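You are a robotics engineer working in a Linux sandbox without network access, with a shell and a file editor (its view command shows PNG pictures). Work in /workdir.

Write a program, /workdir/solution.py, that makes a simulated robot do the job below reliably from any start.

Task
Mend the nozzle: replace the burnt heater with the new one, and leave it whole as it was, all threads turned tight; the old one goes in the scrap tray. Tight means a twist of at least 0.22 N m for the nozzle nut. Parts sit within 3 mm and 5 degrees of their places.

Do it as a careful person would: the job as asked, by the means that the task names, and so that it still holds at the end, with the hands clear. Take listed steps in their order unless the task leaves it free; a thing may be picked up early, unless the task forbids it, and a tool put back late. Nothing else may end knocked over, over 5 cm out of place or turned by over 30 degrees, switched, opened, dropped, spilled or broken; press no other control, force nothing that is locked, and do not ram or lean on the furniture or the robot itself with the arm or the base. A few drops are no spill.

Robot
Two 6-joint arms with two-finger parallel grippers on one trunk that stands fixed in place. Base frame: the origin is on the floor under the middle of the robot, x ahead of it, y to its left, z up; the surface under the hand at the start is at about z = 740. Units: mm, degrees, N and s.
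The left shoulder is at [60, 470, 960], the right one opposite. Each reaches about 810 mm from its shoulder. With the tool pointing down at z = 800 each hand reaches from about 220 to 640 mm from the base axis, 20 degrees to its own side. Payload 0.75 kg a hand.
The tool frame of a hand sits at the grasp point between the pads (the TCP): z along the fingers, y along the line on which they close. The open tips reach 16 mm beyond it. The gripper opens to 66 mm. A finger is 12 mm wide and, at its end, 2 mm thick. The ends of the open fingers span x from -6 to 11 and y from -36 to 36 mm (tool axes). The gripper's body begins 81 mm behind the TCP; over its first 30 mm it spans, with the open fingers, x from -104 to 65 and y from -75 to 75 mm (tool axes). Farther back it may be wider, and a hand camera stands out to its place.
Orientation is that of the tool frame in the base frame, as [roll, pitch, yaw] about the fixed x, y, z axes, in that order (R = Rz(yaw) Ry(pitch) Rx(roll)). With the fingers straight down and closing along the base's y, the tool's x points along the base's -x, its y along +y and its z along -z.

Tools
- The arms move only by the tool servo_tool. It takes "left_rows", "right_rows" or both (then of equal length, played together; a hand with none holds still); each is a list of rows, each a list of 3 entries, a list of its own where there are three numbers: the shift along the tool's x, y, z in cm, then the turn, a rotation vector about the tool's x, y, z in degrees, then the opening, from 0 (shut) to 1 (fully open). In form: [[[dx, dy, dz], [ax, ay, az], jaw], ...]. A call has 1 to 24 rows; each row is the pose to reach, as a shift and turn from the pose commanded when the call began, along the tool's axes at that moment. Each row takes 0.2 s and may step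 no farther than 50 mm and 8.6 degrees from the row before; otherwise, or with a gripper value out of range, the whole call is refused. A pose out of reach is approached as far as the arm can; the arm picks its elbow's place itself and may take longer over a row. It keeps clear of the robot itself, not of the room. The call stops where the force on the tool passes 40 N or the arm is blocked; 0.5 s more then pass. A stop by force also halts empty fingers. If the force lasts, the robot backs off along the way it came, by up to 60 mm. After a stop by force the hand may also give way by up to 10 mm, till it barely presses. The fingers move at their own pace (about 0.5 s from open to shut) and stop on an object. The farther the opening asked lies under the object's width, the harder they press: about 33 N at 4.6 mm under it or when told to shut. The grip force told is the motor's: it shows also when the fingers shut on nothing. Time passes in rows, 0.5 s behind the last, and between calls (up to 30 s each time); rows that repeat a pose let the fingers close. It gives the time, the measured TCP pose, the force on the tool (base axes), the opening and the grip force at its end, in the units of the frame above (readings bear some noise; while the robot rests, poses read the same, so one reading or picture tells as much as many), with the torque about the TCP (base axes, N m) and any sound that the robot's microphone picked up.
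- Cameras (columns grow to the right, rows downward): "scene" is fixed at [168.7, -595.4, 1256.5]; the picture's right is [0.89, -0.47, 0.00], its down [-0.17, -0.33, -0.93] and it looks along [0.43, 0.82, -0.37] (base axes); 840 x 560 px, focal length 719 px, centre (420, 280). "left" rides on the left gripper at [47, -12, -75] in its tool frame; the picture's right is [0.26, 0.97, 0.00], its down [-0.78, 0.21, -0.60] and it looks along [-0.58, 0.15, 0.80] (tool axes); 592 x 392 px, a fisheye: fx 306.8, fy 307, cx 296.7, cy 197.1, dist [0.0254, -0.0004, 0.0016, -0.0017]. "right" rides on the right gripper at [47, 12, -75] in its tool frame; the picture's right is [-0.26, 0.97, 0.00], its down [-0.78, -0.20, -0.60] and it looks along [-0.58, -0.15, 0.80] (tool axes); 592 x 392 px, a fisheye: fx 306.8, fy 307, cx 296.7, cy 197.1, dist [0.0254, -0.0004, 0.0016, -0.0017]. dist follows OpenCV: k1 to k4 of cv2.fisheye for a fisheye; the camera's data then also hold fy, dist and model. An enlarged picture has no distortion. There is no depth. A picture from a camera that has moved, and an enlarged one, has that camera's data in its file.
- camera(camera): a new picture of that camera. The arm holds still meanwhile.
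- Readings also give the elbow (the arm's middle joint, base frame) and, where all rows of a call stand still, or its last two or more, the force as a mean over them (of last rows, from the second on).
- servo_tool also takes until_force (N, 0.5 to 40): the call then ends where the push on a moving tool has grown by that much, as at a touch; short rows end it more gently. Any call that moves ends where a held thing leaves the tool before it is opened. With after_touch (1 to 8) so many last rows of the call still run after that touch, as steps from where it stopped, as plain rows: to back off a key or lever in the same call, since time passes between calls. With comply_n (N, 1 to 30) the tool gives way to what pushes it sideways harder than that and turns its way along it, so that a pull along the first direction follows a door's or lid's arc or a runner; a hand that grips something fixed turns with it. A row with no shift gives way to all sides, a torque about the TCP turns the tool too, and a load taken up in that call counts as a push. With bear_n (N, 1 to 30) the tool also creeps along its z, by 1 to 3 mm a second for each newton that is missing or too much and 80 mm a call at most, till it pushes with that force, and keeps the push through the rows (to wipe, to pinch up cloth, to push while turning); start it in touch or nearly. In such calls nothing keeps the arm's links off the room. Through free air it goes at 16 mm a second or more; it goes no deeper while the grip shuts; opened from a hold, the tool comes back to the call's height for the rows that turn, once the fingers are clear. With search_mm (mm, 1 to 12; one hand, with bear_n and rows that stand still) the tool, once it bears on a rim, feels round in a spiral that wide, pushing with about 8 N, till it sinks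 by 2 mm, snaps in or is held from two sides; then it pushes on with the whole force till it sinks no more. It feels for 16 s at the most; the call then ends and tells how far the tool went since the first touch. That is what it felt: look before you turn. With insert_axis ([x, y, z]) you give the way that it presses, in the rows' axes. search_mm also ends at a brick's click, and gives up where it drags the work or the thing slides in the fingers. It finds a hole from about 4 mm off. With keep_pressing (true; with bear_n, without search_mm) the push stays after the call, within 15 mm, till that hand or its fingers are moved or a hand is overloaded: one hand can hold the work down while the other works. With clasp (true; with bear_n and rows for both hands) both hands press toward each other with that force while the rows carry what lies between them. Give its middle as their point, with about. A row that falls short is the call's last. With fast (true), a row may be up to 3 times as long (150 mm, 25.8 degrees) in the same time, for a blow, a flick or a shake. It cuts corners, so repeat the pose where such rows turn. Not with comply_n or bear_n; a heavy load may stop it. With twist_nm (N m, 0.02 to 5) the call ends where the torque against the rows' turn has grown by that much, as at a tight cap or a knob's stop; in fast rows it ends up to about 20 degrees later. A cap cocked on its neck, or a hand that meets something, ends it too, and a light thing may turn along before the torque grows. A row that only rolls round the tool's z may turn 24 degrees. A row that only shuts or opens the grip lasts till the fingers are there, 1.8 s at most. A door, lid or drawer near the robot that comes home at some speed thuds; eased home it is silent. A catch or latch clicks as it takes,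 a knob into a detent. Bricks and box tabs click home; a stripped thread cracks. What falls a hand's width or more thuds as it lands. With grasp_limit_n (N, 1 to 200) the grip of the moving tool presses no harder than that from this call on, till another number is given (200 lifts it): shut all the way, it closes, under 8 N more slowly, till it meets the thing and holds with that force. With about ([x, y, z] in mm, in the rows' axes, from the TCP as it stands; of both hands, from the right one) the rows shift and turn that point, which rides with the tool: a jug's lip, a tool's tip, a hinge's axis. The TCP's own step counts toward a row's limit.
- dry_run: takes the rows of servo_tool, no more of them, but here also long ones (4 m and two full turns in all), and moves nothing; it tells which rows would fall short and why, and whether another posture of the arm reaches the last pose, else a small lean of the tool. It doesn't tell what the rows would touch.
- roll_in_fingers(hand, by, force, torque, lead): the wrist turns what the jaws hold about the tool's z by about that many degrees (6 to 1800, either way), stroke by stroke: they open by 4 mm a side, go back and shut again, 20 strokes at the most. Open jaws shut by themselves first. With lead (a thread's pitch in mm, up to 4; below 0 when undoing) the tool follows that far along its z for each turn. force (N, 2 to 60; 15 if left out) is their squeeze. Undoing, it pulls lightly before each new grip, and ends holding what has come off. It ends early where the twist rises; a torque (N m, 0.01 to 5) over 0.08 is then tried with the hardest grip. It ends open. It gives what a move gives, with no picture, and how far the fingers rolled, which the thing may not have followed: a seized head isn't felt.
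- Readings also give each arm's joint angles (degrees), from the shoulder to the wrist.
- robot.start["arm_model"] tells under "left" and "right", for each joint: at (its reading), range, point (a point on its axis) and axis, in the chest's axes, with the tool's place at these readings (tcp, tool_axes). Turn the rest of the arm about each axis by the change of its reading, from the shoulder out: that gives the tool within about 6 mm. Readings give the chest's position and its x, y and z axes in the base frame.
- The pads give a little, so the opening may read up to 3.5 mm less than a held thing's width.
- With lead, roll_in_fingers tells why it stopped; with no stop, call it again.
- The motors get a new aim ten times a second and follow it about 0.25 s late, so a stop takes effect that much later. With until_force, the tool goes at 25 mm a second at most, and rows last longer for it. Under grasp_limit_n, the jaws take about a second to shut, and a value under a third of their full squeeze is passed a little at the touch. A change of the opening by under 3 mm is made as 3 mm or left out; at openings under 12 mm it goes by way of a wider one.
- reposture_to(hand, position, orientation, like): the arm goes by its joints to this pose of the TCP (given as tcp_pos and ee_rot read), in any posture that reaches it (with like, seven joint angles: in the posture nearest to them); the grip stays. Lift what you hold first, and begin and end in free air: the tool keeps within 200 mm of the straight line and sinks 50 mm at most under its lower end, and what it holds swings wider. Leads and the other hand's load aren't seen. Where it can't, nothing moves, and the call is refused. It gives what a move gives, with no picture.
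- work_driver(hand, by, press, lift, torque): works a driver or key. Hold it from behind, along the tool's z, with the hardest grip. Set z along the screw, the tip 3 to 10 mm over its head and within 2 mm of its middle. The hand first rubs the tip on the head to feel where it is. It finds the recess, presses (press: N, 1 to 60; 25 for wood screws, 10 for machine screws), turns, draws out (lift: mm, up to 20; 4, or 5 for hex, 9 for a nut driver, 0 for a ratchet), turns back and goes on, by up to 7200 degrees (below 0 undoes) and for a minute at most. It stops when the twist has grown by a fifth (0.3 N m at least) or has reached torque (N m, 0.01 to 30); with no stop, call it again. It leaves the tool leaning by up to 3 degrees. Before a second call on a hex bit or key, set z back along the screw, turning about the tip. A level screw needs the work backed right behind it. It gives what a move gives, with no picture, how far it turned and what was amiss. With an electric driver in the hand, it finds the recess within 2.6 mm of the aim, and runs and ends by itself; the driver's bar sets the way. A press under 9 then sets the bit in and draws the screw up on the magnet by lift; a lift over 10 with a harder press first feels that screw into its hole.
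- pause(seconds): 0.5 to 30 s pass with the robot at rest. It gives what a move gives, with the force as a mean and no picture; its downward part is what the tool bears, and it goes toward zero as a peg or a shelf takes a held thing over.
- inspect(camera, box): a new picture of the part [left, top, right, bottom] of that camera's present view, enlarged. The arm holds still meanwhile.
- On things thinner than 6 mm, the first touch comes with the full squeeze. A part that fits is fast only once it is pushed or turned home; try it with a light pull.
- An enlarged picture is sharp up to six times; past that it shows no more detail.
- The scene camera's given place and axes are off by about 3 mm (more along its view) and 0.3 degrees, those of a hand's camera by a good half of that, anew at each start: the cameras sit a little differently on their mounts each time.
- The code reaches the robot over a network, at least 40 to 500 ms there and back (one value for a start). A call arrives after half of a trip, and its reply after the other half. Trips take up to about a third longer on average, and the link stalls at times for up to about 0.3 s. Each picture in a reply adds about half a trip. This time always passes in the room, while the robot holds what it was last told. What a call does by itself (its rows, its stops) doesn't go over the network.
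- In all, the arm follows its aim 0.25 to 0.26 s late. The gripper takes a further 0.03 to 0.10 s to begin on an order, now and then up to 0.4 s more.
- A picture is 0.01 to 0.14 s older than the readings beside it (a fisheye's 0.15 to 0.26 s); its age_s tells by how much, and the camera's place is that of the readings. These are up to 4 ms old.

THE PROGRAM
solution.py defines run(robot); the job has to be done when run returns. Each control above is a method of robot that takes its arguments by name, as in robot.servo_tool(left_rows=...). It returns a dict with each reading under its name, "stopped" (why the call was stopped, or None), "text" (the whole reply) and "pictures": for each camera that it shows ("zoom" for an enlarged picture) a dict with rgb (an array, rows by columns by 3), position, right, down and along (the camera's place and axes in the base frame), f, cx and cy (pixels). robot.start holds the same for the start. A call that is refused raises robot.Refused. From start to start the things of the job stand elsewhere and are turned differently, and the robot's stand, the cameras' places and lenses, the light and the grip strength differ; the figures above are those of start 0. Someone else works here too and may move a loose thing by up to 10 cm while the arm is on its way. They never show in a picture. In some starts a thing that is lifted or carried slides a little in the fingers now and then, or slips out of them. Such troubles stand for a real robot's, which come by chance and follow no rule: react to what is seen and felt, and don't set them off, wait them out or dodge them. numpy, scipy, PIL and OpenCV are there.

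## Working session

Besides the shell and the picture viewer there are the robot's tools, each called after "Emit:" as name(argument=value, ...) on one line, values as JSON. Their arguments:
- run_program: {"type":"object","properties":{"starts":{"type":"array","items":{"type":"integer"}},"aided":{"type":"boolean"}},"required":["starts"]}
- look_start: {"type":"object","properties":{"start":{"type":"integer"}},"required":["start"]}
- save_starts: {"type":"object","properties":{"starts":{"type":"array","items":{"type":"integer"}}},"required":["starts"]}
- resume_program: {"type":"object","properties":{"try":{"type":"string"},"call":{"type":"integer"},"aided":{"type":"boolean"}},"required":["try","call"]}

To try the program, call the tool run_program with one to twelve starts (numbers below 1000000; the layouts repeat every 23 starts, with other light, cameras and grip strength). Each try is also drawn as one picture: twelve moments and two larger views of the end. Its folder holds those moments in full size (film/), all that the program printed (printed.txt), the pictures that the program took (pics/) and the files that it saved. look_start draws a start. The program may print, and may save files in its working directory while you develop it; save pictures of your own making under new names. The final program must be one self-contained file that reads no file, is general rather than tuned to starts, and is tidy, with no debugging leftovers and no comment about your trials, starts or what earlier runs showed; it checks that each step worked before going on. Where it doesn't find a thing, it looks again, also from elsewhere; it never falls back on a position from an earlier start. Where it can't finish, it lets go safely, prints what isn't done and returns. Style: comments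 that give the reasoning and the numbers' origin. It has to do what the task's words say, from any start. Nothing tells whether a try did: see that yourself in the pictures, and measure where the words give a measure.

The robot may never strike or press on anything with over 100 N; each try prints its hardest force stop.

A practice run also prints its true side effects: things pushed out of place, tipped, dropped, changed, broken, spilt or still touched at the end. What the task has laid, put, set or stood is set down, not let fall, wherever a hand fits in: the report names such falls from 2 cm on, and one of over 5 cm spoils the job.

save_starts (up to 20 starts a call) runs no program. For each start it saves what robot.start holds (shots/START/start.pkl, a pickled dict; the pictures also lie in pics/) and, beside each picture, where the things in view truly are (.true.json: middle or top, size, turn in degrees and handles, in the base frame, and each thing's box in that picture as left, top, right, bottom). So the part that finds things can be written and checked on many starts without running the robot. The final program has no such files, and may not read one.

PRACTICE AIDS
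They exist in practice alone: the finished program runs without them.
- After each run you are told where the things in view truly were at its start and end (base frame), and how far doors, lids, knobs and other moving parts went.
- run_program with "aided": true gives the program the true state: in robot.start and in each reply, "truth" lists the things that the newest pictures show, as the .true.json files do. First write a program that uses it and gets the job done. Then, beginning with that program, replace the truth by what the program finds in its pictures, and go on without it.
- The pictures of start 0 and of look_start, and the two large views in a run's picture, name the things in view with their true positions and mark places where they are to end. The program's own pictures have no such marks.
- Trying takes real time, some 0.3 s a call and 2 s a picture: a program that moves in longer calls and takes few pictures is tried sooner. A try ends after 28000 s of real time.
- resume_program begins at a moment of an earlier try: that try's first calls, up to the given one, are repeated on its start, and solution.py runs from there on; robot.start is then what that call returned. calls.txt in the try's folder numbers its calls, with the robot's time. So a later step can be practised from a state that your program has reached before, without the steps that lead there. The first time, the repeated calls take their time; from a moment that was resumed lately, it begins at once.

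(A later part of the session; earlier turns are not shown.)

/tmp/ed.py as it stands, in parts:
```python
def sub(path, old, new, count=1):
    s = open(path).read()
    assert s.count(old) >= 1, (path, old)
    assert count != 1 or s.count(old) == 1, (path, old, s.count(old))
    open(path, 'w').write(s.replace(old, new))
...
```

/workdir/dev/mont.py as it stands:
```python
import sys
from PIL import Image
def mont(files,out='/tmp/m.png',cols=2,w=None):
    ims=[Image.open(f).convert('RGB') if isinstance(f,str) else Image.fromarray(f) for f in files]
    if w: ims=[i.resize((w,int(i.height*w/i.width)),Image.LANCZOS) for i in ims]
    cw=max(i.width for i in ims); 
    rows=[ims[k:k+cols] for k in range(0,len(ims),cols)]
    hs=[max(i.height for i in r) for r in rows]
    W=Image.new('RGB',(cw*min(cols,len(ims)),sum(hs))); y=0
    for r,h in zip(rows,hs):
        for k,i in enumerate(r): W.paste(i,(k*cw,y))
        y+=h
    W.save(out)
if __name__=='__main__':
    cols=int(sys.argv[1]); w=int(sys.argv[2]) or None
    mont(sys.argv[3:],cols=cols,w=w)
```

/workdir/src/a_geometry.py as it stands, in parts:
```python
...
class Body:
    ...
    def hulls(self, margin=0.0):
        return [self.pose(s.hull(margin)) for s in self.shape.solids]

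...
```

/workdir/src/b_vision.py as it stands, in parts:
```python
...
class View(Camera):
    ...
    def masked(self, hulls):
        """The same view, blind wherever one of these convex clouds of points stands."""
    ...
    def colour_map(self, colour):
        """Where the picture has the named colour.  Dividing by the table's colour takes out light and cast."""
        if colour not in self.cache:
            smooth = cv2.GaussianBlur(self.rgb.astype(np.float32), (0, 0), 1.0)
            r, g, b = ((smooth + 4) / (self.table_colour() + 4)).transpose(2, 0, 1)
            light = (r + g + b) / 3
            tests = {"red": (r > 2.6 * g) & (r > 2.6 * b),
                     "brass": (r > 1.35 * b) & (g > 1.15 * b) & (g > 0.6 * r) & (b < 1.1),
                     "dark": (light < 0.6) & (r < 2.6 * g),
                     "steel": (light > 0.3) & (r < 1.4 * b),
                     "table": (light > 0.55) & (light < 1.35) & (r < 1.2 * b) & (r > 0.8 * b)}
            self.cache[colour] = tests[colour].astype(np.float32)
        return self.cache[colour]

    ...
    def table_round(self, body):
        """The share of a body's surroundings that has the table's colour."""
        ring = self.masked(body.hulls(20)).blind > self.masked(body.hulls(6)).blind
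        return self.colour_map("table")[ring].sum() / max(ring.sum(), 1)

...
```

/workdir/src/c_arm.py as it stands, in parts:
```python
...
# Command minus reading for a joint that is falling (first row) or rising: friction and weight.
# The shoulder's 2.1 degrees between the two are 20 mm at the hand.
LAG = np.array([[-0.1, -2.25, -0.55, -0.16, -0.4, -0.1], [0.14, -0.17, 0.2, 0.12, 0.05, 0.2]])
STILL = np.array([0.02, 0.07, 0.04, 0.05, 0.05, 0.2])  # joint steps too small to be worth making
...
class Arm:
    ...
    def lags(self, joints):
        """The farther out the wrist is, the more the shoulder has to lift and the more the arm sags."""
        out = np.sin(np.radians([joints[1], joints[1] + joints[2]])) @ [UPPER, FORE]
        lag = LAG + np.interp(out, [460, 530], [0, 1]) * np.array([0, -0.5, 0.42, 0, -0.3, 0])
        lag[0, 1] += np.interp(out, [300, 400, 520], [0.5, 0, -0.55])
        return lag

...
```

```bash
cd /workdir; cat src/e_steps.py
```

```text
# ---------------------------------------------------------------- moving the parts

GRIP_HEIGHT = {NUT: 21.0, COVER: 43.0, NEW_HEATER: 40.0, OLD_HEATER: 40.0}  # the tips reach 17 mm lower
APPROACH = 75.0  # from this far back along the fingers the camera sees all of a part
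OVER_TIP = TIP_TOP + 14
CLEARANCE = 10.0
MARGINS = (CLEARANCE, 2.0, -9.0)  # where there is no such room, the fingers may come closer, at last even touch
# Heights of its foot at which a part meets a wider step of the nozzle.  The cover's second one
# is where its narrow top, 64 mm over its foot, meets the thread.
NARROWS = {NEW_HEATER: (THREAD_TOP, POST_TOP), COVER: (RING_TOP + NEW_HEATER.height, THREAD_TOP - 64),
           NUT: (COLLAR_TOP, THREAD_TOP)}
# Offsets (outward, sideways) for tries at such a step.  Pressing drives the hand outward, so inward comes first.
PECKS = ((-0.2, 0), (-0.9, 0), (-0.2, 1), (-0.2, -1), (0.8, 0), (-1.8, 0), (-1, 1.6), (-1, -1.6), (1, 1.4), (1, -1.4))


def backed(tool, distance=APPROACH):
    return tool.shifted(-distance * tool.axis)


def across(heading):
    """The level line on which the fingers close when the hand faces a compass heading."""
    return turn(Z, heading) @ Y


def tool_for(body, held, line):
    """The tool pose that puts a held part at a body's place, with the fingers closing about along a line."""
    axis = body.pose.axis
    level = swing(held.pose.axis, axis)
    now, wanted = np.cross(level @ Y, axis), np.cross(line, axis)
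    level = turn(axis, np.degrees(np.arctan2(np.cross(now, wanted) @ axis, now @ wanted))) @ level
    return Pose(body.pose.p - level @ held.pose.p, level)


def gripped(shape, tilt):
    """A standing part in the tool frame, as a hand that leans by `tilt` takes it."""
    return Body(shape, Pose(GRIP_HEIGHT[shape] * Z, hand_turn(0, tilt)).inverse())


def grips(body, steepest):
    """Ways to take a part, the best first.

    The gripper's body lets the hand lean by about 50 degrees near the table.  So a grip at about
    45 degrees to a part's axis can set a lying one up or lay an upturned one down, and a grip
    across the axis can turn a lying one round.  These grips use the fingers' ends, to clear the table.
    """
    shape = body.shape
    if is_upright(body):
        return [gripped(shape, tilt) for tilt in [*range(POST_TILT, steepest + 1, 10), 0, -15] if steepest > POST_TILT or tilt > 0]
    tilts = (-42, 50, 90, -90, 70, -70, 110, -110) * bool(body.pose.axis[2] > -0.7) + (-132, 140, 130)
    return [Body(shape, backed(Pose(shape.height * (0.5 + 0.15 * np.cos(np.radians(tilt))) * Z, hand_turn(0, tilt)), 10).inverse())
            for tilt in tilts]


def open_for(shape):
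    return 2 * shape.radius + 22


Carry = collections.namedtuple("Carry", "arm body grip line goal")


class Handling(Bench):
    """Taking, carrying and putting down the round parts."""

    # Planning

    @property
    def yard(self):
        """Where parts are put down meanwhile: between the nozzle and its arm."""
        return self.base.p - 150 * turn(Z, self.nearest_arm(self.base.p).heading(self.base.p)) @ X

    def is_on_post(self, body):
        return spread(body.middle, self.base.p) < 8

    def is_in_tray(self, body):
        return TRAY in self.loose and (np.abs(self.loose[TRAY].pose.inverse()(body.middle)[:2]) < TRAY.solids[0].half - 10).all()

    def rise(self, body):
        """How far a part goes straight up from its place before it is free."""
        return TABLE + OVER_TIP - body.pose.p[2] if self.is_on_post(body) else 45

    def has_room(self, tool, body, margin):
        """Whether the hand keeps clear; the fingers may enter what the part stands on or in."""
        fingers, hand = tool(np.concatenate(finger_hulls(open_for(body.shape)))), tool(HAND_HULL)
        for other in self.bodies([body.shape]):
            own = self.is_in_tray(body) if other.shape is TRAY else other.shape.name == "nozzle" and self.is_on_post(body)
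            if other.distance(hand).min() < max(margin, 2) or (not own and other.distance(fingers).min() < margin):
                return False
        under_part = body.points()[:, 2].min() - fingers[:, 2].min()
        return hand[:, 2].min() > TABLE + max(margin, 2) and under_part < 4.5 - margin / 2

    def line_for(self, arm, body, held, margin):
        """A line for the fingers to close on, so that the hand can hold a part at this place, come, go and lift it; or None."""
        axis = body.pose.axis
        if abs(axis[2]) < 0.7:  # a line that slopes by more would have the lower finger on the table
            lines = [turn(axis, spin) @ across(bearing(axis) + half) for spin in (0, 10, -10, 20, -20) for half in (0, 180)]
        else:
            turns = (0, 15, -15, 30, -30, 50, -50, 75, -75, 100, -100, 130, -130)
            lines = [across(arm.heading(body.middle) + a) for a in turns[:5 if self.is_on_post(body) else None]]
        for line in lines:
            tool = tool_for(body, held, line)
            poses = (tool, tool.shifted(self.rise(body) * Z), backed(tool))
            if all(arm.reaches(pose, max(0, margin - 2)) and self.has_room(pose, body, margin) for pose in poses) and not arm.shuns(tool):
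                return line
        return None

    def plan(self, body, goals, margin=CLEARANCE, suits=lambda goal: True):
        """One carry to the first goal that suits and allows it, with the best grip; or None."""
        if not goals or (self.is_on_post(goals[0]) and not is_upright(body)):
            return None
        ends = [body, body.flipped()] if body.shape in HEATERS and not is_upright(body) else [body]
        arms = [self.nearest_arm(self.base.p)] if self.is_on_post(goals[0]) else sorted(self.arms, key=lambda arm: arm is not self.arm)
        for grip in grips(body, POST_TILT if self.is_on_post(goals[0]) else 35 if self.is_on_post(body) else 55):
            for arm, start in itertools.product(arms, ends):
                line = self.line_for(arm, start, grip, margin)
                for goal in [] if line is None else goals:
                    if self.line_for(arm, goal, grip, CLEARANCE) is not None and suits(goal):
                        return Carry(arm, start, grip, line, goal)
        return None

    def next_carry(self, body, goals):
        """A carry to a goal, or else to a place and posture from which the goals are nearer."""
        direct = self.plan(body, goals)
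        if direct:
            return direct
        shape, between_arms = body.shape, self.base.p * [1, 0.3, 1] - 130 * X
        spots = self.spots(shape, self.yard)[:40] + self.spots(shape, between_arms)[:40]
        stood = [standing(shape, spot) for spot in spots]
        laid = [lying(shape, spot, a) for spot in spots[::4] for a in range(0, 360, 30) if not is_upright(body)]
        leads_to_goal = functools.cache(lambda place: self.plan(place, goals))
        leads_to_standing = functools.cache(lambda place: self.plan(place, stood[::4], CLEARANCE, leads_to_goal))
        for margin in MARGINS:
            carry = (self.plan(body, goals, margin) or self.plan(body, stood, margin, leads_to_goal)
                     or self.plan(body, laid, margin, leads_to_standing))
            if carry:
                return carry
        raise Trouble(f"the {shape.name} is out of reach")

    # Doing

    def confirm(self, body, slack):
        """A loose thing as the hand's camera shows it now."""
        self.loose.pop(body.shape, None)
        seen, support = self.examine(self.arm.view, body, slack)
        if support < (SURE if body.shape.round else LIKELY):
            raise Trouble(f"the {body.shape.name} is not where it was")
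        self.loose[body.shape], self.last_place[body.shape] = seen, seen.middle
        if seen.pose.axis @ body.pose.axis < 0.9:
            raise Trouble(f"the {body.shape.name} lies another way round")
        return seen

    def take(self, body, grip, line):
        arm, shape = self.arm, body.shape
        arm.jaw = 1.0
        self.travel(backed(tool_for(body, grip, line)))
        if self.is_on_post(body):
            self.calibrate()
        else:  # it may have been moved, so the last look comes just before the fingers pass its top
            body = self.confirm(body, 30)
            arm.jaw = open_for(shape) / FULL_OPENING
            arm.move(backed(tool_for(body, grip, line), 52))
            body = self.confirm(body, 8)
        arm.settle(tool_for(body, grip, line), 1.2)
        self.stack.pop(shape, None)
        self.loose.pop(shape, None)
        arm.held = Body(shape, arm.pose.inverse() @ body.pose)
        arm.set_jaw(0, grasp_limit_n=200)
        if not arm.holds():
            raise Trouble(f"the fingers closed to {arm.opening:.0f} mm and missed the {shape.name}")
        self.lift(self.rise(body))

    def lift(self, rise):
        """Go straight up, a short way first, so that a part that is still fast isn't tugged at."""
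        arm, start = self.arm, self.arm.pose
        arm.move(start.shifted(16 * Z), pace=8)
        if arm.pose.p[2] < start.p[2] + 3:
            self.let_go()
            raise Trouble("the part does not come up")
        arm.move(start.shifted(max(rise, 16) * Z), pace=14)
        self.measure_load()
        if self.is_on_post(arm.load()) and self.rise(arm.load()) > 8:  # it slid and is still round the tip
            arm.move(arm.pose.shifted(self.rise(arm.load()) * Z), pace=14)

    def let_go(self):
        """Open without a jerk and back off along the fingers; returns the part where it was left."""
        arm = self.arm
        arm.relax()
        left, arm.held = arm.load(), None
        self.last_place[left.shape] = left.middle
        arm.set_jaw(open_for(left.shape) - 4)
        arm.move(backed(arm.pose))
        arm.set_jaw(FULL_OPENING)
        return left

    def aim_at(self, goal):
        for margin in MARGINS:
            line = self.line_for(self.arm, goal, self.arm.held, margin)
            if line is not None:
                return line
        raise Trouble(f"as the {goal.shape.name} sits in the fingers, the hand can't bring it there")

    def stand(self, place):
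        """Set the held part down by touch."""
        arm, line, into_tray = self.arm, self.aim_at(place), self.is_in_tray(place)
        self.travel(tool_for(place.shifted(55 * Z), arm.held, line))
        self.measure_load()
        if into_tray:
            tray = self.loose[TRAY]
            place = place.shifted((self.confirm(tray, 25).middle - tray.middle) * [1, 1, 0])
        tool = tool_for(place, arm.held, line)
        arm.move(tool.shifted(45 * Z), tool.shifted(14 * Z), pace=10)
        if arm.pose.p[2] > tool.p[2] + 24:
            raise Trouble(f"something is in the way of the {place.shape.name}")
        if not any(arm.press(tool, depth) > 4 - depth for depth in (6, 12, 18, 24)):
            raise Trouble(f"the {place.shape.name} did not meet the table")
        self.confirm(place.shifted(self.let_go().middle - place.middle), 20)
        if into_tray:
            self.confirm(self.loose[TRAY], 25)

    def thread_on(self, seat):
        """Lower the held part over the post, with a fresh aim before each narrow place."""
        arm, shape, line = self.arm, seat.shape, self.aim_at(seat)

        def at(height, offset=(0, 0)):
            return tool_for(self.on_post(shape, height).shifted(offset[0] * np.cross(line, Z) + offset[1] * line), arm.held, line)

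        self.travel(at(OVER_TIP + 4))
        self.measure_load()
        self.calibrate()
        arm.settle(at(TIP_TOP + 3), 1.5)
        for level in NARROWS[shape]:
            for offset in PECKS:
                if abs(arm.load().pose.p[2] - TABLE - level - 5) > 3:
                    arm.move(at(level + 5), pace=8)
                self.measure_load()
                self.calibrate(close=True)
                arm.settle(at(level + 4, offset), 0.6)
                short = arm.press(at(level, offset), 9)
                note("peck", shape.name, level, offset, short, arm.load().pose.p - self.base.p)
                if short < -3:
                    break
            else:
                raise Trouble(f"the {shape.name} does not go over the post")
        if arm.pose.p[2] > at(SEAT[shape] + 16).p[2]:
            arm.move(at(SEAT[shape] + 10), pace=10)
        for depth in (7, 14):
            short = arm.press(at(SEAT[shape]), depth)
            note("seat", short)
            if short < 2.5:
                break
        self.let_go()
        self.stack[shape] = SEAT[shape]
        self.calibrate()
        self.find_on_post(shape, SEAT[shape] - 6, SEAT[shape] + 24)

    def parking(self, shape):
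        return [standing(shape, spot) for spot in self.spots(shape, self.yard)[:15]]

    def recover(self):
        """Get the hand empty: after a mishap it may still hold a part, or have lost it."""
        arm = self.arm
        if arm.holds():
            arm.relax()
            arm.move(arm.pose.shifted(max(0, self.rise(arm.load())) * Z), pace=10)
            shape = arm.held.shape
            places = [place for upright in self.parking(shape)
                      for place in [upright] + [lying(shape, upright.middle, a) for a in range(0, 360, 45)]]
            place = next((place for margin in MARGINS for place in places
                          if self.line_for(arm, place, arm.held, margin) is not None), None)
            if place is None:
                raise Trouble(f"there is no place to set the {shape.name} down")
            self.stand(place)
        elif arm.held:
            self.let_go()

    def bring(self, shape, places, arrived):
        """Carry a part, in as many stages as it takes, till it is seen to have arrived at one of its places."""
        for _ in range(14):
            with another_try():
                self.recover()
                body = self.locate(shape)
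                if arrived(body):
                    return
                carry = self.next_carry(body, places(shape))
                note("bring", shape.name, carry.arm.side, "tilt", angle_between(carry.grip.pose.axis, -Z), "from", body.middle, body.pose.axis, "to", carry.goal.middle, carry.goal.pose.axis)
                self.use(carry.arm)
                self.take(carry.body, carry.grip, carry.line)
                if self.is_on_post(carry.goal):
                    self.thread_on(carry.goal)
                else:
                    self.stand(carry.goal)
        raise Trouble(f"the {shape.name} could not be brought to its place")


# ---------------------------------------------------------------- the job

STROKE = 150.0  # the wrist rolls between minus and plus this
LEAD = PITCH * 2 * STROKE / 360
TURNING_HEIGHT = 23.0  # over the nut's foot; the tips then stay 6 mm clear of the wider cover
# The wrist reads up to 0.08 N m with nothing to turn, which must not count toward the task's 0.22.
# The aim is nearly twice the task's figure; the fingers slip before they could do much more.
ENOUGH_TWIST, AIMED_TWIST = 0.22 + 0.08, 0.46


class Job(Handling):
    nut_shift = np.zeros(3)  # where the fingers feel the nut, against where the camera shows it

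    def survey(self):
        for self.arm in sorted(self.arms, key=lambda arm: abs(arm.pose.p[1])):
            self.rest()
        self.base = self.find_nozzle()
        for shape in (TRAY, NEW_HEATER):
            self.loose.update({shape: seen for seen in self.search(self.scene, shape)[:1] if is_upright(seen)})
        self.use(self.nearest_arm(self.base.p))
        # The arm knows its place better than the scene camera does, so the map is moved to suit it.
        shift = (self.arm.reading.p - self.arm.pose.p) * [1, 1, 0]
        self.base, self.scene_error = self.base.shifted(shift), Pose(shift)
        self.loose = {shape: body.shifted(shift) for shape, body in self.loose.items()}
        self.arm.correct(Pose(shift))
        for shape in (TRAY, NEW_HEATER):  # nothing is taken apart unless these are at hand
            self.last_place[shape] = self.locate(shape).middle

    def nut_tool(self, height):
        grip = Body(NUT, Pose(TURNING_HEIGHT * Z, DOWN).inverse())
        return tool_for(self.on_post(NUT, height).shifted(self.nut_shift), grip, across(self.arm.heading(self.base.p)))

    def feel_nut(self):
        """The shut fingers have drawn the soft arm to the nut's middle along their line; aim there from now on."""
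        pose = self.arm.pose
        line = pose.R @ Y * [1, 1, 0]
        self.nut_shift = np.clip(self.nut_shift + 0.8 * line * (line @ (pose.p - self.base.p - self.nut_shift)), -6, 6)

    def nut_height(self):
        """Look at the nut from just above it; the hand is then ready to come down on it."""
        self.use(self.nearest_arm(self.base.p))
        self.arm.jaw = 1.0
        self.travel(self.nut_tool(NUT_SEAT + 45))
        for _ in range(2):  # the nut is part of the yardstick, so a surprise asks for a second look
            supposed = self.stack[NUT]
            self.calibrate()
            if not self.find_on_post(NUT, NUT_SEAT - 4, NUT_FREE + 10):
                raise Trouble("the nut does not show on the nozzle")
            if abs(self.stack[NUT] - supposed) < 1:
                break
        return self.stack[NUT]

    def wind_to(self, angle):
        self.arm.set_jaw(2 * NUT.radius + 14)
        self.arm.roll(angle - self.arm.joints(self.arm.command)[5])

    def grip_nut(self, height, angle):
        """Centre the hand on the nut with the wrist at this angle, and shut it."""
        arm, tool, self.stack[NUT] = self.arm, self.nut_tool(height), height
        self.wind_to(angle)
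        arm.settle(tool @ Pose(np.zeros(3), turn(Z, angle - arm.aim(tool)[5])), 1.0)
        arm.set_jaw(0, grasp_limit_n=200)
        note("grip", arm.pose.p - self.base.p, arm.opening, self.nut_shift)
        if abs(arm.opening - (2 * NUT.radius - 1)) > 2.5:
            raise Trouble(f"the fingers closed to {arm.opening:.0f} mm, not on the nut")
        self.feel_nut()

    @contextlib.contextmanager
    def round_nut(self, height):
        """Have the fingers round the nut, and take them off it again whatever happens."""
        try:
            self.arm.settle(self.nut_tool(height + 6), 1.5)
            self.calibrate(close=True)
            yield
        finally:
            self.arm.relax()
            self.wind_to(0)
            self.arm.move(self.nut_tool(NUT_SEAT + 45))

    def unscrew(self):
        """Undo the thread's length and a turn more, and see that the nut has come up by as much."""
        for _ in range(6):
            with another_try():
                if not self.is_on_post(self.locate(NUT)):
                    return
                height = self.nut_height()
                if height > NUT_FREE - 1.5:
                    return
                with self.round_nut(height):
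                    for stroke in range(round((THREAD_TURNS + 1) * PITCH / LEAD)):
                        self.grip_nut(min(height + stroke * LEAD, NUT_FREE), STROKE)
                        self.arm.roll(-2 * STROKE, -LEAD)
                        self.feel_nut()
                        note("stroke", stroke, self.arm.pose.p - self.base.p, self.arm.opening, self.arm.twist)
        raise Trouble("the nut did not come undone")

    def tighten(self):
        """Turn on in small steps; the greatest twist that the nut has borne.

        The twist grows by about 0.02 N m a degree and scatters by 0.03, so two readings are averaged.
        """
        arm, most = self.arm, 0.0
        for _ in range(20):
            before = arm.twist
            arm.roll(1.5)
            note("tighten", arm.twist, arm.joints(arm.reading)[5], arm.joints(arm.command)[5], arm.pose.p - self.base.p, arm.opening)
            most = max(most, -(before + arm.twist) / 2)
            if most > AIMED_TWIST:
                break
        return most

    def run_down(self, height):
        """Screw the nut on till it resists, then tighten it, with a fresh grip if the fingers slip; the twist reached."""
        arm, twists = self.arm, []
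        for stroke in range(10):
            self.grip_nut(max(height - stroke * LEAD, NUT_SEAT), -STROKE)
            # At 40 degrees a second the wrist stops before the twist has grown much further.
            stopped = arm.roll(2 * STROKE - 30, LEAD, pace=8, twist_nm=0.14)
            self.feel_nut()
            note("stroke", stroke, arm.pose.p - self.base.p, arm.opening, arm.twist, arm.joints(arm.reading)[5], stopped)
            if stopped or -arm.twist > 0.15:
                twists.append(self.tighten())
                if twists[-1] > AIMED_TWIST or sum(twist > ENOUGH_TWIST for twist in twists) == 3:
                    break
        return max(twists, default=0.0)

    def screw(self):
        """Tighten the nut, and see that it is down on the cover and not just jammed."""
        twist = 0.0
        for _ in range(6):
            with another_try():
                self.fit(NUT)
                height = self.nut_height()
                if height < NUT_SEAT + 1.5 and twist > ENOUGH_TWIST:
                    return
                with self.round_nut(height):
                    twist = self.run_down(height)
        raise Trouble("the nut did not get tight")

    def take_off(self, shape):
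        self.bring(shape, self.parking, lambda body: is_upright(body) and not self.is_on_post(body))

    def scrap(self):
        def places(shape):
            tray = self.locate(TRAY).pose
            return [standing(shape, tray(place)).shifted(4 * Z) for place in sorted(grid(1, 1, 16 * X, 32 * Y), key=np.linalg.norm)]

        self.bring(OLD_HEATER, places, lambda body: self.locate(TRAY) and self.is_in_tray(body))

    def fit(self, shape):
        self.bring(shape, lambda _: [self.on_post(shape, SEAT[shape])], lambda _: self.stack.get(shape, np.inf) < SEAT[shape] + 2.5)

    def steps(self):
        return [("find the things", self.survey),
                ("unscrew the nut", self.unscrew),
                ("take the nut off", lambda: self.take_off(NUT)),
                ("take the cover off", lambda: self.take_off(COVER)),
                ("put the burnt heater in the tray", self.scrap),
                ("fit the new heater", lambda: self.fit(NEW_HEATER)),
                ("fit the cover", lambda: self.fit(COVER)),
                ("put the nut on", lambda: self.fit(NUT)),
                ("tighten the nut", self.screw)]


def run(robot):
    job = Job(robot)
    steps = job.steps()
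    try:
        while steps:
            steps[0][1]()
            steps.pop(0)
        print("Done: the heater is replaced and the nut is tight.")
    except Trouble as trouble:
        print(f"Stopped, since {trouble}. Not done: {'; '.join(name for name, _ in steps)}.")
    for last_act in (job.recover, job.rest):
        try:
            last_act()
        except Trouble as trouble:
            print(f"While clearing the hand, {trouble}.")
```

```bash
cd /workdir; cat /tmp/ed.py; cat dev/build.sh dev/hooks.py dev/e9.py; cat dev/lagfit.py; cat /tmp/t8.py; ls runs | tail -20
```

```text
def sub(path, old, new, count=1):
    s = open(path).read()
    assert s.count(old) >= 1, (path, old)
    assert count != 1 or s.count(old) == 1, (path, old, s.count(old))
    open(path, 'w').write(s.replace(old, new))
A, B, C, D, E = ['/workdir/src/' + n for n in ('a_geometry.py', 'b_vision.py', 'c_arm.py', 'd_job.py', 'e_steps.py')]
#!/bin/bash
cd /workdir
if [ "$1" = final ]; then cat src/[a-z]_*.py > solution.py
else { cat src/[a-z]_*.py; echo; echo; sed '/^def loadpic/,$d' dev/dbg.py; cat dev/hooks.py; } > solution.py; fi
python3 -m py_compile solution.py && wc -l solution.py


# ---- development hooks
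import sys, pickle, hashlib
from PIL import Image
np.set_printoptions(precision=2, suppress=True, linewidth=200)
_LOG = open('log.txt', 'w'); _S = dict(n=0, t=0.0, calls=0)
def _fmt(a): return ' '.join(f'{x:.2f}' if isinstance(x, (float, np.floating)) else str(x) for x in a)
def log(*a): _LOG.write(f"[{_S['t']:.0f}s #{_S['calls']}] " + _fmt(a) + '\n'); _LOG.flush()
def note(*a): log('NOTE', *a)
_best_fit = best_fit
def best_fit(view, guesses, slack, leeway, needed=0.3):
    body, support = _best_fit(view, guesses, slack, leeway, needed)
    _S['n'] += 1; who = sys._getframe(1).f_code.co_name + '<' + sys._getframe(2).f_code.co_name
    im = draw(view, [body]); cv2.putText(im, f"{_S['n']} {who} {support:.2f}", (4, 18), 0, .6, (255, 255, 0), 2)
    Image.fromarray(im).save(f"f{_S['n']:03d}.jpg", quality=88)
    if body is not None: log(f"fit f{_S['n']:03d}", who, body.shape.name, float(support), body.pose.p, 'axis', np.degrees(body.pose.axis[:2]), 'share', float(visible_outline(view, body)[3].sum()))
    if body is not None: pickle.dump(dict(md5=hashlib.md5(view.rgb.tobytes()).hexdigest(), pose=(view.pose.p, view.pose.R), blind=cv2.imencode('.png', view.blind)[1], shape=body.shape.name, solids=[vars(x) for x in body.shape.solids], guesses=[(g.pose.p, g.pose.R) for g in guesses], slack=slack, leeway=leeway, needed=needed, who=who, result=(body.pose.p, body.pose.R, support)), open(f"f{_S['n']:03d}.pkl", 'wb'))
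    else: log(f"fit f{_S['n']:03d}", who, None)
    return body, support
_correct = Arm.correct
def correct(self, motion):
    a = self.pose; _correct(self, motion); w = turn(Z, -self.heading(a.p))
    log('  corrected by', w @ (self.pose.p - a.p), w @ rotvec(motion.R), 'error', self.error.p, rotvec(self.error.R))
Arm.correct = correct
_follow = Arm.follow; _DATA = open('lag.txt', 'w')
def follow(self, aims):
    at = self.joints(self.reading); way = np.zeros(6)
    for aim in aims:
        mv = np.abs(aim - at) > STILL; way = np.where(mv, np.sign(aim - at), way); at = np.where(mv, aim, at)
    _follow(self, aims); g = self.pose_at(aims[-1]); w = turn(Z, -self.heading(g.p)); q = self.joints(self.reading)
    who = sys._getframe(2).f_code.co_name + '<' + sys._getframe(3).f_code.co_name
    log('  follow', who, len(aims), 'at', self.pose.p, 'miss', w @ (g.p - self.reading.p), 'way', way.astype(int), 'lag', self.joints(self.command) - q)
    print(who, self.side, self.held.shape.name.replace(' ', '_') if self.held else '-', len(aims), *np.round(np.r_[q, way, self.joints(self.command) - q, w @ (g.p - self.reading.p)], 3), file=_DATA, flush=True)
Arm.follow = follow
_ml = Bench.measure_load
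def measure_load(self):
    arm = self.arm; a = arm.held; _ml(self); h = arm.held
    log('  held', h.pose(GRIP_HEIGHT[h.shape] * Z), 'axis', np.degrees(np.arcsin(h.pose.axis[:2])), 'was', a.pose(GRIP_HEIGHT[h.shape] * Z), np.degrees(np.arcsin(a.pose.axis[:2])), 'opening', arm.opening)
Bench.measure_load = measure_load
class _Spy:
    def __init__(s, robot): s._r = robot
    def __getattr__(s, k):
        f = getattr(s._r, k)
        if k in ('start', 'Refused'): return f
        def g(**kw):
            r = f(**kw); _S['calls'] += 1; _S['t'] = r.get('clock', _S['t'])
            if r.get('stopped'): log('STOPPED', r['stopped'], [l for l in r['text'].split('\n') if 'force' in l or 'opening' in l or 'sound' in l or 'heard' in l])
            elif any(w in r.get('text', '') for w in ('sound', 'heard', 'thud', 'click', 'crack', 'short')): log('TEXT', [l for l in r['text'].split('\n') if any(w in l for w in ('sound', 'heard', 'thud', 'click', 'crack', 'short'))])
            return r
        return g
_run = run
def run(robot):
    _run(_Spy(robot)); log('END')


def _drop(job, shape, k):
    """take a part and let it fall from the carrying height"""
    body = job.locate(shape); goals = job.parking(shape)[k % 5:]
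    c = job.next_carry(body, goals); job.use(c.arm); job.take(c.body, c.grip, c.line)
    arm = job.arm; h = arm.heading(c.goal.middle)
    job.travel(Pose(c.goal.middle * [1, 1, 0] + [0, 0, TABLE + 205], hand_turn(h, 15 + 6 * (k % 3))))
    note('DROPPING at', arm.load().middle)
    arm.jaw = 1.0
    try: arm.move(arm.pose.shifted(turn(Z, 70 * k + 20) @ [40, 0, 0]), pace=25)
    except Trouble: pass
    arm.opening = 0
def _run(robot):
    job = Job(robot); job.survey()
    def tell():
        r = robot.camera(camera='scene'); t = r['truth']; t = t['things'] if isinstance(t, dict) else t
        note('TRUTH', [(x['name'], x['centre'], x.get('tilt')) for x in t if x['name'] in ('new heater', 'cover tube', 'nozzle nut')])
    def cycle(shape, k):
        try:
            _drop(job, shape, k); job.take_off(shape); note('RECOVERED', shape.name); tell()
        except Trouble as t: note('FAILED', t); job.recover()
    cycle(NEW_HEATER, 0)
    job.unscrew()
    for k in (1, 2): cycle(NUT, k)
    for k in (3, 4): cycle(COVER, k)
    job.rest()
import sys,glob,numpy as np
np.set_printoptions(precision=2,suppress=True,linewidth=200)
R=[]
for d in sys.argv[1:]:
    for l in open(d+'/lag.txt'):
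        p=l.split()
        if p[0].startswith(('press','lift','let_go')): continue
        R.append((d,p[0],p[1],p[2],int(p[3]),np.array(p[4:],float)))
A=np.array([r[5] for r in R]); q,way,lag,miss=A[:,:6],A[:,6:12],A[:,12:18],A[:,18:]
s=lambda a:np.sin(np.radians(a))
fore=s(q[:,1]+q[:,2]); hand=s(q[:,1]+q[:,2]+q[:,4]); up=s(q[:,1])
wr=305.8*up+300*fore; bend=q[:,2]
for j in range(6):
    for w in (-1,1):
        m=way[:,j]==w; out=f'j{j} way {w} n {m.sum()} med {np.median(lag[m,j]):.2f} sd {lag[m,j].std():.2f} | by run '+str(np.array([np.median(lag[m&np.array([r[0]==d for r in R]),j]) for d in sys.argv[1:]]))
        print(out)
        if j in (1,2,4):
            for name,x,edges in (('wrist',wr,[0,280,340,400,450,500,530,560,620]),('bend',bend,[0,30,36,44,52,62,75,90,150])):
                print('    ',name,' '.join(f'{a}-{b}:{np.median(lag[k,j]):.2f}({lag[k,j].std():.2f},{k.sum()})' for a,b in zip(edges,edges[1:]) for k in [m&(x>=a)&(x<b)] if k.sum()>2))
import re, sys, numpy as np, glob
np.set_printoptions(precision=1, suppress=True, linewidth=200)
for d in sys.argv[1:]:
    segs=[[]]; 
    sides=[l.split()[1] for l in open(d+'/lag.txt')]; k=0
    for l in open(d+'/log.txt'):
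        if 'STOPPED' in l and 'held thing' in l: segs.append([]); 
        m=re.search(r'  follow (\S+) .*miss \[([^\]]*)\]', l)
        if m:
            if not m[1].startswith('press'): segs[-1].append((sides[k], np.array(m[2].split(),float)))
            k+=1
    print(d)
    for i,s in enumerate(segs):
        for side in ('left','right'):
            a=np.array([v for t,v in s if t==side])
            if len(a)>3: print('   seg',i,side,len(a),'median',np.median(a,0),'sd',a.std(0))
015_start11
015_start4
015_start6
015_start7
015_start8
015_start9
016_start11
016_start12
016_start15
016_start16
016_start18
016_start19
016_start2
016_start7
017_start7
018_start7
019_start0
019_start14
019_start2
019_start7
```

```bash
cd /workdir; python dev/lagfit.py runs/019_start* 2>&1 | tail -40; python /tmp/t8.py runs/019_start* | tail -20
```

```text
j0 way -1 n 242 med -0.09 sd 0.12 | by run [-0.11 -0.08 -0.09 -0.09]
j0 way 1 n 259 med 0.14 sd 0.11 | by run [0.15 0.16 0.11 0.13]
j1 way -1 n 126 med -1.92 sd 0.42 | by run [-1.58 -2.   -2.06 -1.81]
     wrist 280-340:-1.62(0.21,45) 340-400:-1.99(0.22,53) 400-450:-2.51(0.13,10) 450-500:-2.50(0.18,9) 500-530:-2.59(0.37,5)
     bend 44-52:-2.58(0.36,7) 52-62:-2.59(0.22,7) 62-75:-2.48(0.13,7) 75-90:-1.84(0.28,81) 90-150:-1.83(0.39,20)
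j1 way 1 n 368 med -0.23 sd 0.25 | by run [-0.19 -0.2  -0.25 -0.29]
     wrist 0-280:-0.01(0.19,6) 280-340:-0.04(0.10,19) 340-400:-0.10(0.14,55) 400-450:-0.20(0.15,56) 450-500:-0.26(0.34,72) 500-530:-0.29(0.21,84) 530-560:-0.34(0.14,28) 560-620:-0.45(0.28,48)
     bend 0-30:-0.46(0.26,14) 30-36:-0.39(0.31,28) 36-44:-0.25(0.28,52) 44-52:-0.29(0.15,22) 52-62:-0.32(0.18,44) 62-75:-0.27(0.25,64) 75-90:-0.17(0.27,72) 90-150:-0.13(0.15,72)
j2 way -1 n 231 med -0.78 sd 0.32 | by run [-0.85 -0.76 -0.76 -0.78]
     wrist 280-340:-0.84(0.16,15) 340-400:-0.75(0.18,51) 400-450:-0.72(0.27,34) 450-500:-0.77(0.39,51) 500-530:-0.80(0.36,52) 530-560:-0.81(0.24,16) 560-620:-1.05(0.50,10)
     bend 0-30:-0.74(0.49,12) 30-36:-0.92(0.45,12) 36-44:-0.90(0.49,33) 44-52:-0.74(0.41,14) 52-62:-0.80(0.21,24) 62-75:-0.77(0.26,37) 75-90:-0.75(0.21,58) 90-150:-0.75(0.16,41)
j2 way 1 n 271 med 0.00 sd 0.33 | by run [ 0.02 -0.03  0.11 -0.04]
     wrist 0-280:0.06(0.22,5) 280-340:0.07(0.19,49) 340-400:-0.01(0.24,59) 400-450:0.06(0.21,34) 450-500:0.11(0.28,34) 500-530:-0.07(0.30,37) 530-560:-0.10(0.26,14) 560-620:-0.23(0.58,39)
     bend 0-30:-0.81(0.57,3) 30-36:0.09(0.62,18) 36-44:-0.24(0.36,20) 44-52:-0.09(0.27,15) 52-62:-0.06(0.31,27) 62-75:0.07(0.31,38) 75-90:0.06(0.21,97) 90-150:0.05(0.22,53)
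j3 way -1 n 200 med -0.08 sd 0.24 | by run [-0.14 -0.08 -0.02 -0.09]
j3 way 1 n 245 med 0.07 sd 0.24 | by run [0.08 0.07 0.08 0.01]
j4 way -1 n 336 med -0.14 sd 0.26 | by run [-0.17 -0.12 -0.18 -0.15]
     wrist 0-280:-0.15(0.14,6) 280-340:-0.22(0.19,39) 340-400:-0.15(0.23,62) 400-450:-0.18(0.20,47) 450-500:-0.16(0.28,61) 500-530:-0.14(0.23,53) 530-560:-0.06(0.22,24) 560-620:-0.06(0.38,44)
     bend 0-30:-0.34(0.41,5) 30-36:-0.21(0.43,17) 36-44:0.03(0.29,26) 44-52:-0.04(0.22,18) 52-62:-0.20(0.23,43) 62-75:-0.17(0.25,59) 75-90:-0.14(0.23,91) 90-150:-0.15(0.21,77)
j4 way 1 n 169 med 0.22 sd 0.26 | by run [0.34 0.2  0.22 0.22]
     wrist 280-340:0.28(0.18,25) 340-400:0.28(0.17,51) 400-450:0.15(0.24,21) 450-500:0.27(0.35,24) 500-530:0.14(0.31,36) 530-560:0.16(0.07,6) 560-620:0.24(0.39,5)
     bend 0-30:0.21(0.39,10) 30-36:0.22(0.30,13) 36-44:0.20(0.38,27) 44-52:0.11(0.26,11) 52-62:0.24(0.14,8) 62-75:0.22(0.26,16) 75-90:0.24(0.18,68) 90-150:0.29(0.15,16)
j5 way -1 n 188 med -0.09 sd 0.28 | by run [-0.06 -0.12 -0.09 -0.09]
j5 way 1 n 211 med 0.11 sd 0.31 | by run [0.1  0.15 0.04 0.1 ]
runs/019_start0
   seg 0 left 9 median [ 1.4 -0.1  0.4] sd [1.  0.6 1. ]
   seg 1 left 77 median [0.7 0.1 1. ] sd [1.  0.9 2.5]
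runs/019_start14
   seg 0 left 212 median [0.6 0.2 0.7] sd [1.  0.9 1.9]
runs/019_start2
   seg 0 left 46 median [ 0.6 -0.1  0.9] sd [1.1 0.7 2.4]
   seg 0 right 120 median [0.3 0.2 0.8] sd [1.2 1.  1.9]
runs/019_start7
   seg 0 left 47 median [ 0.9 -0.3  0.8] sd [1.1 0.8 1.7]
   seg 0 right 114 median [0.6 0.  0.6] sd [0.8 0.8 1.5]
```

```bash
cd /workdir; cp -r src /tmp/src_019b; python - <<'EOF'
exec(open('/tmp/ed.py').read())
sub(C, '''# The shoulder's 2.1 degrees between the two are 20 mm at the hand.
LAG = np.array([[-0.1, -2.25, -0.55, -0.16, -0.4, -0.1], [0.14, -0.17, 0.2, 0.12, 0.05, 0.2]])''',
'''# They hold with the wrist 420 mm out; the shoulder's 2.2 degrees between the two are 20 mm at the hand.
LAG = np.array([[-0.09, -2.45, -0.78, -0.08, -0.15, -0.1], [0.14, -0.2, 0.05, 0.08, 0.22, 0.1]])''')
sub(C, '''        lag = LAG + np.interp(out, [460, 530], [0, 1]) * np.array([0, -0.5, 0.42, 0, -0.3, 0])
        lag[0, 1] += np.interp(out, [300, 400, 520], [0.5, 0, -0.55])
        return lag''', '''        lag = LAG.copy()
        lag[0, 1] += np.interp(out, [300, 420, 590], [0.85, 0, -0.25])
        lag[1, 1] += np.interp(out, [300, 420, 590], [0.15, 0, -0.25])
        lag[1, 2] += np.interp(out, [480, 590], [0, -0.25])
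        return lag''')
sub(B, '''        """The share of a body's surroundings that has the table's colour."""
        ring = self.masked(body.hulls(20)).blind > self.masked(body.hulls(6)).blind
        return self.colour_map("table")[ring].sum() / max(ring.sum(), 1)''',
'''        """The share of a body's surroundings that has the colour of the table or the tray."""
        ring = self.masked(body.hulls(20)).blind > self.masked(body.hulls(6)).blind
        return (self.colour_map("table") + self.colour_map("red"))[ring].sum() / max(ring.sum(), 1)''')
sub(B, '''"steel": (light > 0.3) & (r < 1.4 * b),''', '''"steel": (light > 0.3) & ((r < 1.4 * b) | (r < 2.6 * g) & (g < 1.15 * b)),  # it may mirror the tray''')
EOF
cat dev/off.py; cat /tmp/t13.py; ls runs/019_start7 | head -30; grep "NOTE\|STOPPED\|TEXT" runs/019_start7/log.txt | grep -v "NOTE stroke\|NOTE grip\|NOTE on post" | tail -12 | cut -c1-250
```

```text
"""offline harness"""
import glob, pickle, json, sys
src = ''.join(open(f).read() for f in sorted(glob.glob('/workdir/src/[a-z]_*.py')))
def note(*a): print('NOTE', *a)
exec(compile(src, 'sol', 'exec'))
exec(open('/workdir/dev/dbg.py').read())
np.set_printoptions(precision=2, suppress=True, linewidth=200)
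class Fake:
    class Refused(Exception): pass
    def __init__(s, n): s.start = pickle.load(open(f'/workdir/shots/{n}/start.pkl', 'rb'))
def mkjob(n, nozzle, yaw=0):
    job = Job(Fake(n)); job.base = Pose([*nozzle, TABLE], turn(Z, yaw)); job.arm = job.nearest_arm(job.base.p)
    job.loose[TRAY] = standing(TRAY, job.base.p + [70, -240, 0])
    return job
exec(open('/workdir/dev/refit.py').read())
res = []
for d in sys.argv[2:]:
    for p, f, view, shape in fits(d, lambda f: f['result'][2] > 0.3 and f['shape'] not in ('nozzle', 'scrap tray')):
        old = Body(shape, Pose(*f['result'][:2]))
        new, s = best_fit(view, [Body(shape, Pose(*g)) for g in f['guesses']], f['slack'], f['leeway'], f['needed'])
        if new is None: new = old
        res.append((p, f['who'], shape.name, old.middle, old.pose.axis, f['result'][2], s, new.middle - old.middle, angle_between(new.pose.axis, old.pose.axis), new.pose.axis))
pickle.dump(res, open(sys.argv[1], 'wb'))
calls.txt
f001.jpg
f001.pkl
f002.jpg
f002.pkl
f003.jpg
f003.pkl
f004.jpg
f004.pkl
f005.jpg
f005.pkl
f006.jpg
f006.pkl
f007.jpg
f007.pkl
f008.jpg
f008.pkl
f009.jpg
f009.pkl
f010.jpg
f010.pkl
f011.jpg
f011.pkl
f012.jpg
f012.pkl
f013.jpg
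f013.pkl
f014.jpg
f014.pkl
f015.jpg
[641s #288] NOTE TRUTH [('new heater', [375.0, -243.0, 771.0], 180), ('cover tube', [490.0, -150.0, 825.0], 0), ('nozzle nut', [372.0, -63.0, 753.0], 0)]
[688s #305] NOTE DROPPING at [ 347.05 -132.05  934.31]
[690s #306] TEXT ['heard: thud']
[700s #324] NOTE RECOVERED nozzle nut
[700s #325] NOTE TRUTH [('new heater', [375.0, -243.0, 771.0], 180), ('cover tube', [490.0, -150.0, 825.0], 0), ('nozzle nut', [369.0, -109.0, 753.0], 0)]
[748s #335] NOTE DROPPING at [ 422.05 -359.59  936.09]
[750s #336] TEXT ['heard: thud']
[775s #368] NOTE RECOVERED cover tube
[775s #369] NOTE TRUTH [('new heater', [375.0, -243.0, 771.0], 180), ('cover tube', [417.0, -363.0, 773.0], 0), ('nozzle nut', [369.0, -109.0, 753.0], 0)]
[831s #385] NOTE DROPPING at [ 372.78 -407.58  933.9 ]
[833s #386] TEXT ['heard: thud']
[1146s #579] NOTE FAILED the cover tube was not found
```

```bash
cd /workdir; cat /tmp/t6.py; grep "NOTE\|STOPPED\|TEXT" runs/019_start14/log.txt | grep -v "NOTE stroke\|NOTE grip\|NOTE on post" | cut -c1-220 | uniq -f2 | head -50
```

```text
exec(open('/workdir/dev/off.py').read())
import time
rng = np.random.default_rng(int(sys.argv[1]))
def mk(n, noz):
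    job = mkjob(n, noz); job.stack = {OLD_HEATER: RING_TOP}
    def spots(shape, middle):
        cost = lambda place: spread(place, middle) + 2 * max(0, 400 - spread(place, job.nearest_arm(place).shoulder))
        places = middle + grid(200, 25)
        room = np.min([b.distance(places + 5 * Z) for b in job.bodies([shape])], axis=0)
        return sorted([p for p in places[room > 70] if 300 < p[0] < 680], key=cost)
    job.spots = spots
    return job
res = collections.Counter()
for trial in range(int(sys.argv[2])):
    n, noz = [(0,(490,200)),(1,(490,100)),(10,(540,150)),(2,(490,-100)),(7,(490,-150))][trial % 5]
    job = mk(n, noz); shape = [COVER, NUT, NEW_HEATER][trial % 3]
    for other in (NUT, COVER):
        if other is not shape: job.loose[other] = job.parking(other)[0]
    while True:
        p = (job.base.p + job.yard) / 2 + [*rng.normal(0, 90, 2), 0]
        body = lying(shape, p, rng.uniform(0, 360)) if rng.random() < .8 else standing(shape, p).flipped()
        if p[0] > 200 and min(b.distance(body.points()).min() for b in job.bodies()) > 1: break
    b0 = body; path = []; t = time.time()
    if shape is not NUT: job.stack = {}
    goals = [job.on_post(shape, SEAT[shape])]
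    if shape in HEATERS and body.pose.axis[2] < -.9: body = body.flipped()
    try:
        for k in range(6):
            job.loose[shape] = body
            c = job.next_carry(body, goals); path.append((c.arm.side[0], round(angle_between(c.grip.pose.axis, -Z)))); job.arm = c.arm
            body = c.goal
            if c.goal is goals[0]: break
        else: path.append('LOOP')
    except Trouble as e: path.append('FAIL')
    res[len(path) if path[-1] not in ('FAIL','LOOP') else path[-1]] += 1
    if path[-1] in ('FAIL','LOOP'): print(noz, shape.name, b0.middle, b0.pose.axis, f'r={spread(b0.middle, job.nearest_arm(job.base.p).shoulder):.0f} rel={bearing(b0.pose.axis)-job.nearest_arm(job.base.p).heading(b0.middle):.0f}', path, f'{time.time()-t:.1f}s', flush=True)
print(res)
[64s #32] NOTE DROPPING at [376.89 221.   931.53]
[66s #33] TEXT ['heard: thud']
[90s #51] NOTE bring new heater left tilt 90.00 from [351.58 230.86 753.45] [-0.96  0.27 -0.02] to [451.78 268.44 755.15] [0.87 0.5  0.  ]
[151s #76] NOTE bring new heater left tilt 42.00 from [455.68 266.51 753.34] [ 0.86  0.5  -0.  ] to [376.78 193.44 771.  ] [0. 0. 1.]
[161s #79] NOTE TROUBLE the new heater is not where it was
[187s #92] NOTE bring new heater left tilt 90.00 from [555.73 266.46 753.88] [-0.95  0.3  -0.01] to [376.78 193.44 755.15] [0.87 0.5  0.  ]
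[237s #116] NOTE bring new heater left tilt 42.00 from [379.47 191.77 753.53] [ 0.87  0.49 -0.01] to [426.78 293.44 771.  ] [0. 0. 1.]
[297s #145] NOTE RECOVERED new heater
[297s #146] NOTE TRUTH [('new heater', [432.0, 295.0, 771.0], 0), ('cover tube', [490.0, 100.0, 825.0], 0), ('nozzle nut', [490.0, 100.0, 872.0], 0)]
[443s #213] NOTE DROPPING at [352.   194.23 934.72]
[445s #214] TEXT ['heard: thud']
[454s #232] NOTE RECOVERED nozzle nut
[454s #233] NOTE TRUTH [('new heater', [432.0, 295.0, 771.0], 0), ('cover tube', [490.0, 100.0, 825.0], 0), ('nozzle nut', [368.0, 187.0, 753.0], 0)]
[495s #247] NOTE DROPPING at [523.92 244.92 931.77]
[496s #248] TEXT ['heard: thud']
[531s #274] NOTE TROUBLE the nozzle nut is out of reach
[637s #352] NOTE FAILED the nozzle nut could not be brought to its place
[663s #362] NOTE DROPPING at [351.7  169.21 936.16]
[664s #363] TEXT ['heard: thud']
[697s #387] NOTE bring cover tube left tilt 50.00 from [392.67 204.72 755.3 ] [0.76 0.65 0.01] to [351.78 118.44 773.5 ] [0. 0. 1.]
[759s #416] NOTE RECOVERED cover tube
[759s #417] NOTE TRUTH [('new heater', [418.0, 325.0, 755.0], 90), ('cover tube', [360.0, 116.0, 773.0], 0), ('nozzle nut', [714.0, 165.0, 753.0], 180)]
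[799s #434] NOTE DROPPING at [327.29 219.06 933.86]
[800s #435] TEXT ['heard: thud']
[844s #469] NOTE bring cover tube left tilt 90.00 from [377.43 176.82 752.3 ] [ 0.74 -0.67  0.04] to [326.78  93.44 759.1 ] [0.5  0.87 0.  ]
[899s #493] NOTE bring cover tube left tilt 42.00 from [324.63  95.6  758.82] [ 0.5   0.86 -0.  ] to [376.78 218.44 773.5 ] [0. 0. 1.]
[949s #516] NOTE RECOVERED cover tube
[949s #517] NOTE TRUTH [('new heater', [418.0, 325.0, 755.0], 90), ('cover tube', [383.0, 219.0, 773.0], 0), ('nozzle nut', [714.0, 165.0, 753.0], 180)]
```

```bash
cd /workdir; ls runs/019_start14/pics | grep png | tr '\n' ' ' | cut -c1-3000; echo; ls runs/019_start14/film; sed -n '245,250p;360,420p' runs/019_start14/calls.txt | cut -c1-110
```

```text
000_left.png 000_right.png 000_scene.png 008_scene.png 009_scene.png 010_scene.png 011_zoom.png 012_zoom.png 013_zoom.png 016_zoom.png 017_zoom.png 020_scene.png 022_left.png 023_zoom.png 024_zoom.png 027_left.png 029_zoom.png 032_zoom.png 038_zoom.png 048_left.png 049_zoom.png 050_zoom.png 052_zoom.png 053_zoom.png 056_zoom.png 058_left.png 060_left.png 063_left.png 069_zoom.png 071_zoom.png 077_zoom.png 083_zoom.png 091_zoom.png 095_left.png 099_zoom.png 103_left.png 104_zoom.png 105_zoom.png 108_zoom.png 110_left.png 112_left.png 115_left.png 118_zoom.png 121_zoom.png 126_zoom.png 130_zoom.png 139_zoom.png 142_left.png 147_zoom.png 149_zoom.png 161_zoom.png 166_zoom.png 175_zoom.png 176_scene.png 179_zoom.png 180_zoom.png 184_zoom.png 238_zoom.png 239_zoom.png 241_left.png 243_zoom.png 249_zoom.png 257_left.png 258_zoom.png 259_zoom.png 260_zoom.png 261_zoom.png 262_zoom.png 263_zoom.png 265_zoom.png 266_zoom.png 267_zoom.png 268_zoom.png 269_zoom.png 270_zoom.png 271_scene.png 273_left.png 275_left.png 277_zoom.png 279_zoom.png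 284_zoom.png 293_left.png 294_zoom.png 295_zoom.png 296_zoom.png 297_zoom.png 298_zoom.png 299_zoom.png 300_zoom.png 301_zoom.png 302_zoom.png 303_zoom.png 304_zoom.png 305_zoom.png 308_zoom.png 310_left.png 312_left.png 314_left.png 316_left.png 318_left.png 320_left.png 322_left.png 324_left.png 326_left.png 329_left.png 331_left.png 333_left.png 335_left.png 337_left.png 339_left.png 341_left.png 343_left.png 345_left.png 347_left.png 349_left.png 352_left.png 354_left.png 356_left.png 358_left.png 360_left.png 362_left.png 364_left.png 366_left.png 368_left.png 370_left.png 372_left.png 374_left.png 377_left.png 379_left.png 381_left.png 383_left.png 385_left.png 387_left.png 389_left.png 391_left.png 393_left.png 395_left.png 397_left.png 400_zoom.png 405_zoom.png 413_left.png 414_zoom.png 415_zoom.png 416_zoom.png 417_zoom.png 418_zoom.png 419_zoom.png 420_zoom.png 422_zoom.png 423_zoom.png 424_zoom.png 425_zoom.png 426_zoom.png 428_zoom.png 430_left.png 432_left.png 435_zoom.png 437_zoom.png 449_zoom.png 453_zoom.png 463_zoom.png 464_scene.png 467_left.png 469_zoom.png 471_zoom.png 480_zoom.png 489_left.png 490_zoom.png 491_zoom.png 492_zoom.png 493_zoom.png 494_zoom.png 495_zoom.png 496_zoom.png 497_zoom.png 498_zoom.png 499_zoom.png 500_zoom.png 501_zoom.png 503_zoom.png 505_left.png 507_left.png 509_left.png 511_left.png 513_left.png 515_left.png 517_left.png 520_zoom.png 522_zoom.png 527_zoom.png 530_zoom.png 537_zoom.png 541_left.png 543_left.png 546_zoom.png 548_zoom.png 554_zoom.png 558_zoom.png 567_zoom.png 568_scene.png 

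00_0s.png
01_24s.png
02_76s.png
03_123s.png
04_177s.png
05_256s.png
06_390s.png
07_521s.png
08_645s.png
09_756s.png
10_897s.png
11_960s.png
245 488.6 s servo_tool
246 488.7 s inspect
247 494.8 s servo_tool
248 496.4 s servo_tool
249 497.2 s servo_tool
250 498.4 s servo_tool
360 658.0 s servo_tool
361 658.1 s inspect
362 662.9 s servo_tool
363 664.5 s servo_tool
364 665.3 s servo_tool
365 666.5 s servo_tool
366 668.9 s servo_tool
367 670.0 s servo_tool
368 673.2 s servo_tool
369 673.3 s camera
370 673.5 s inspect
371 674.4 s inspect
372 675.4 s inspect
373 675.9 s inspect
374 677.6 s inspect
375 678.1 s inspect
376 680.0 s inspect
377 681.3 s inspect
378 683.1 s inspect
379 684.4 s inspect
380 688.1 s inspect
381 688.9 s inspect
382 692.2 s servo_tool
383 692.2 s inspect
384 695.1 s servo_tool
385 695.2 s camera
386 697.2 s servo_tool
387 697.3 s camera
388 702.8 s servo_tool
389 707.0 s servo_tool
390 707.1 s inspect
391 710.0 s servo_tool
392 710.1 s inspect
393 714.9 s servo_tool
394 717.1 s servo_tool
395 719.1 s servo_tool
396 721.1 s servo_tool
397 723.1 s servo_tool
398 725.1 s servo_tool
399 727.0 s servo_tool
400 728.2 s servo_tool
401 730.0 s servo_tool
402 731.8 s servo_tool
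403 731.9 s inspect
404 738.1 s servo_tool
405 743.5 s servo_tool
406 745.3 s servo_tool
407 745.4 s inspect
408 748.6 s servo_tool
409 750.6 s servo_tool
410 752.0 s servo_tool
411 753.6 s servo_tool
412 754.4 s servo_tool
413 755.5 s servo_tool
414 757.9 s servo_tool
415 759.1 s servo_tool
416 759.2 s inspect
417 761.7 s camera
418 767.1 s servo_tool
419 770.5 s servo_tool
420 770.6 s camera
```

```bash
cd /workdir; P=runs/019_start14/pics; python dev/mont.py 3 590 $P/275_left.png $P/293_left.png $P/310_left.png $P/397_left.png $P/413_left.png $P/430_left.png $P/432_left.png runs/019_start14/film/08_645s.png runs/019_start14/film/09_756s.png
```

```text
(no output)
```

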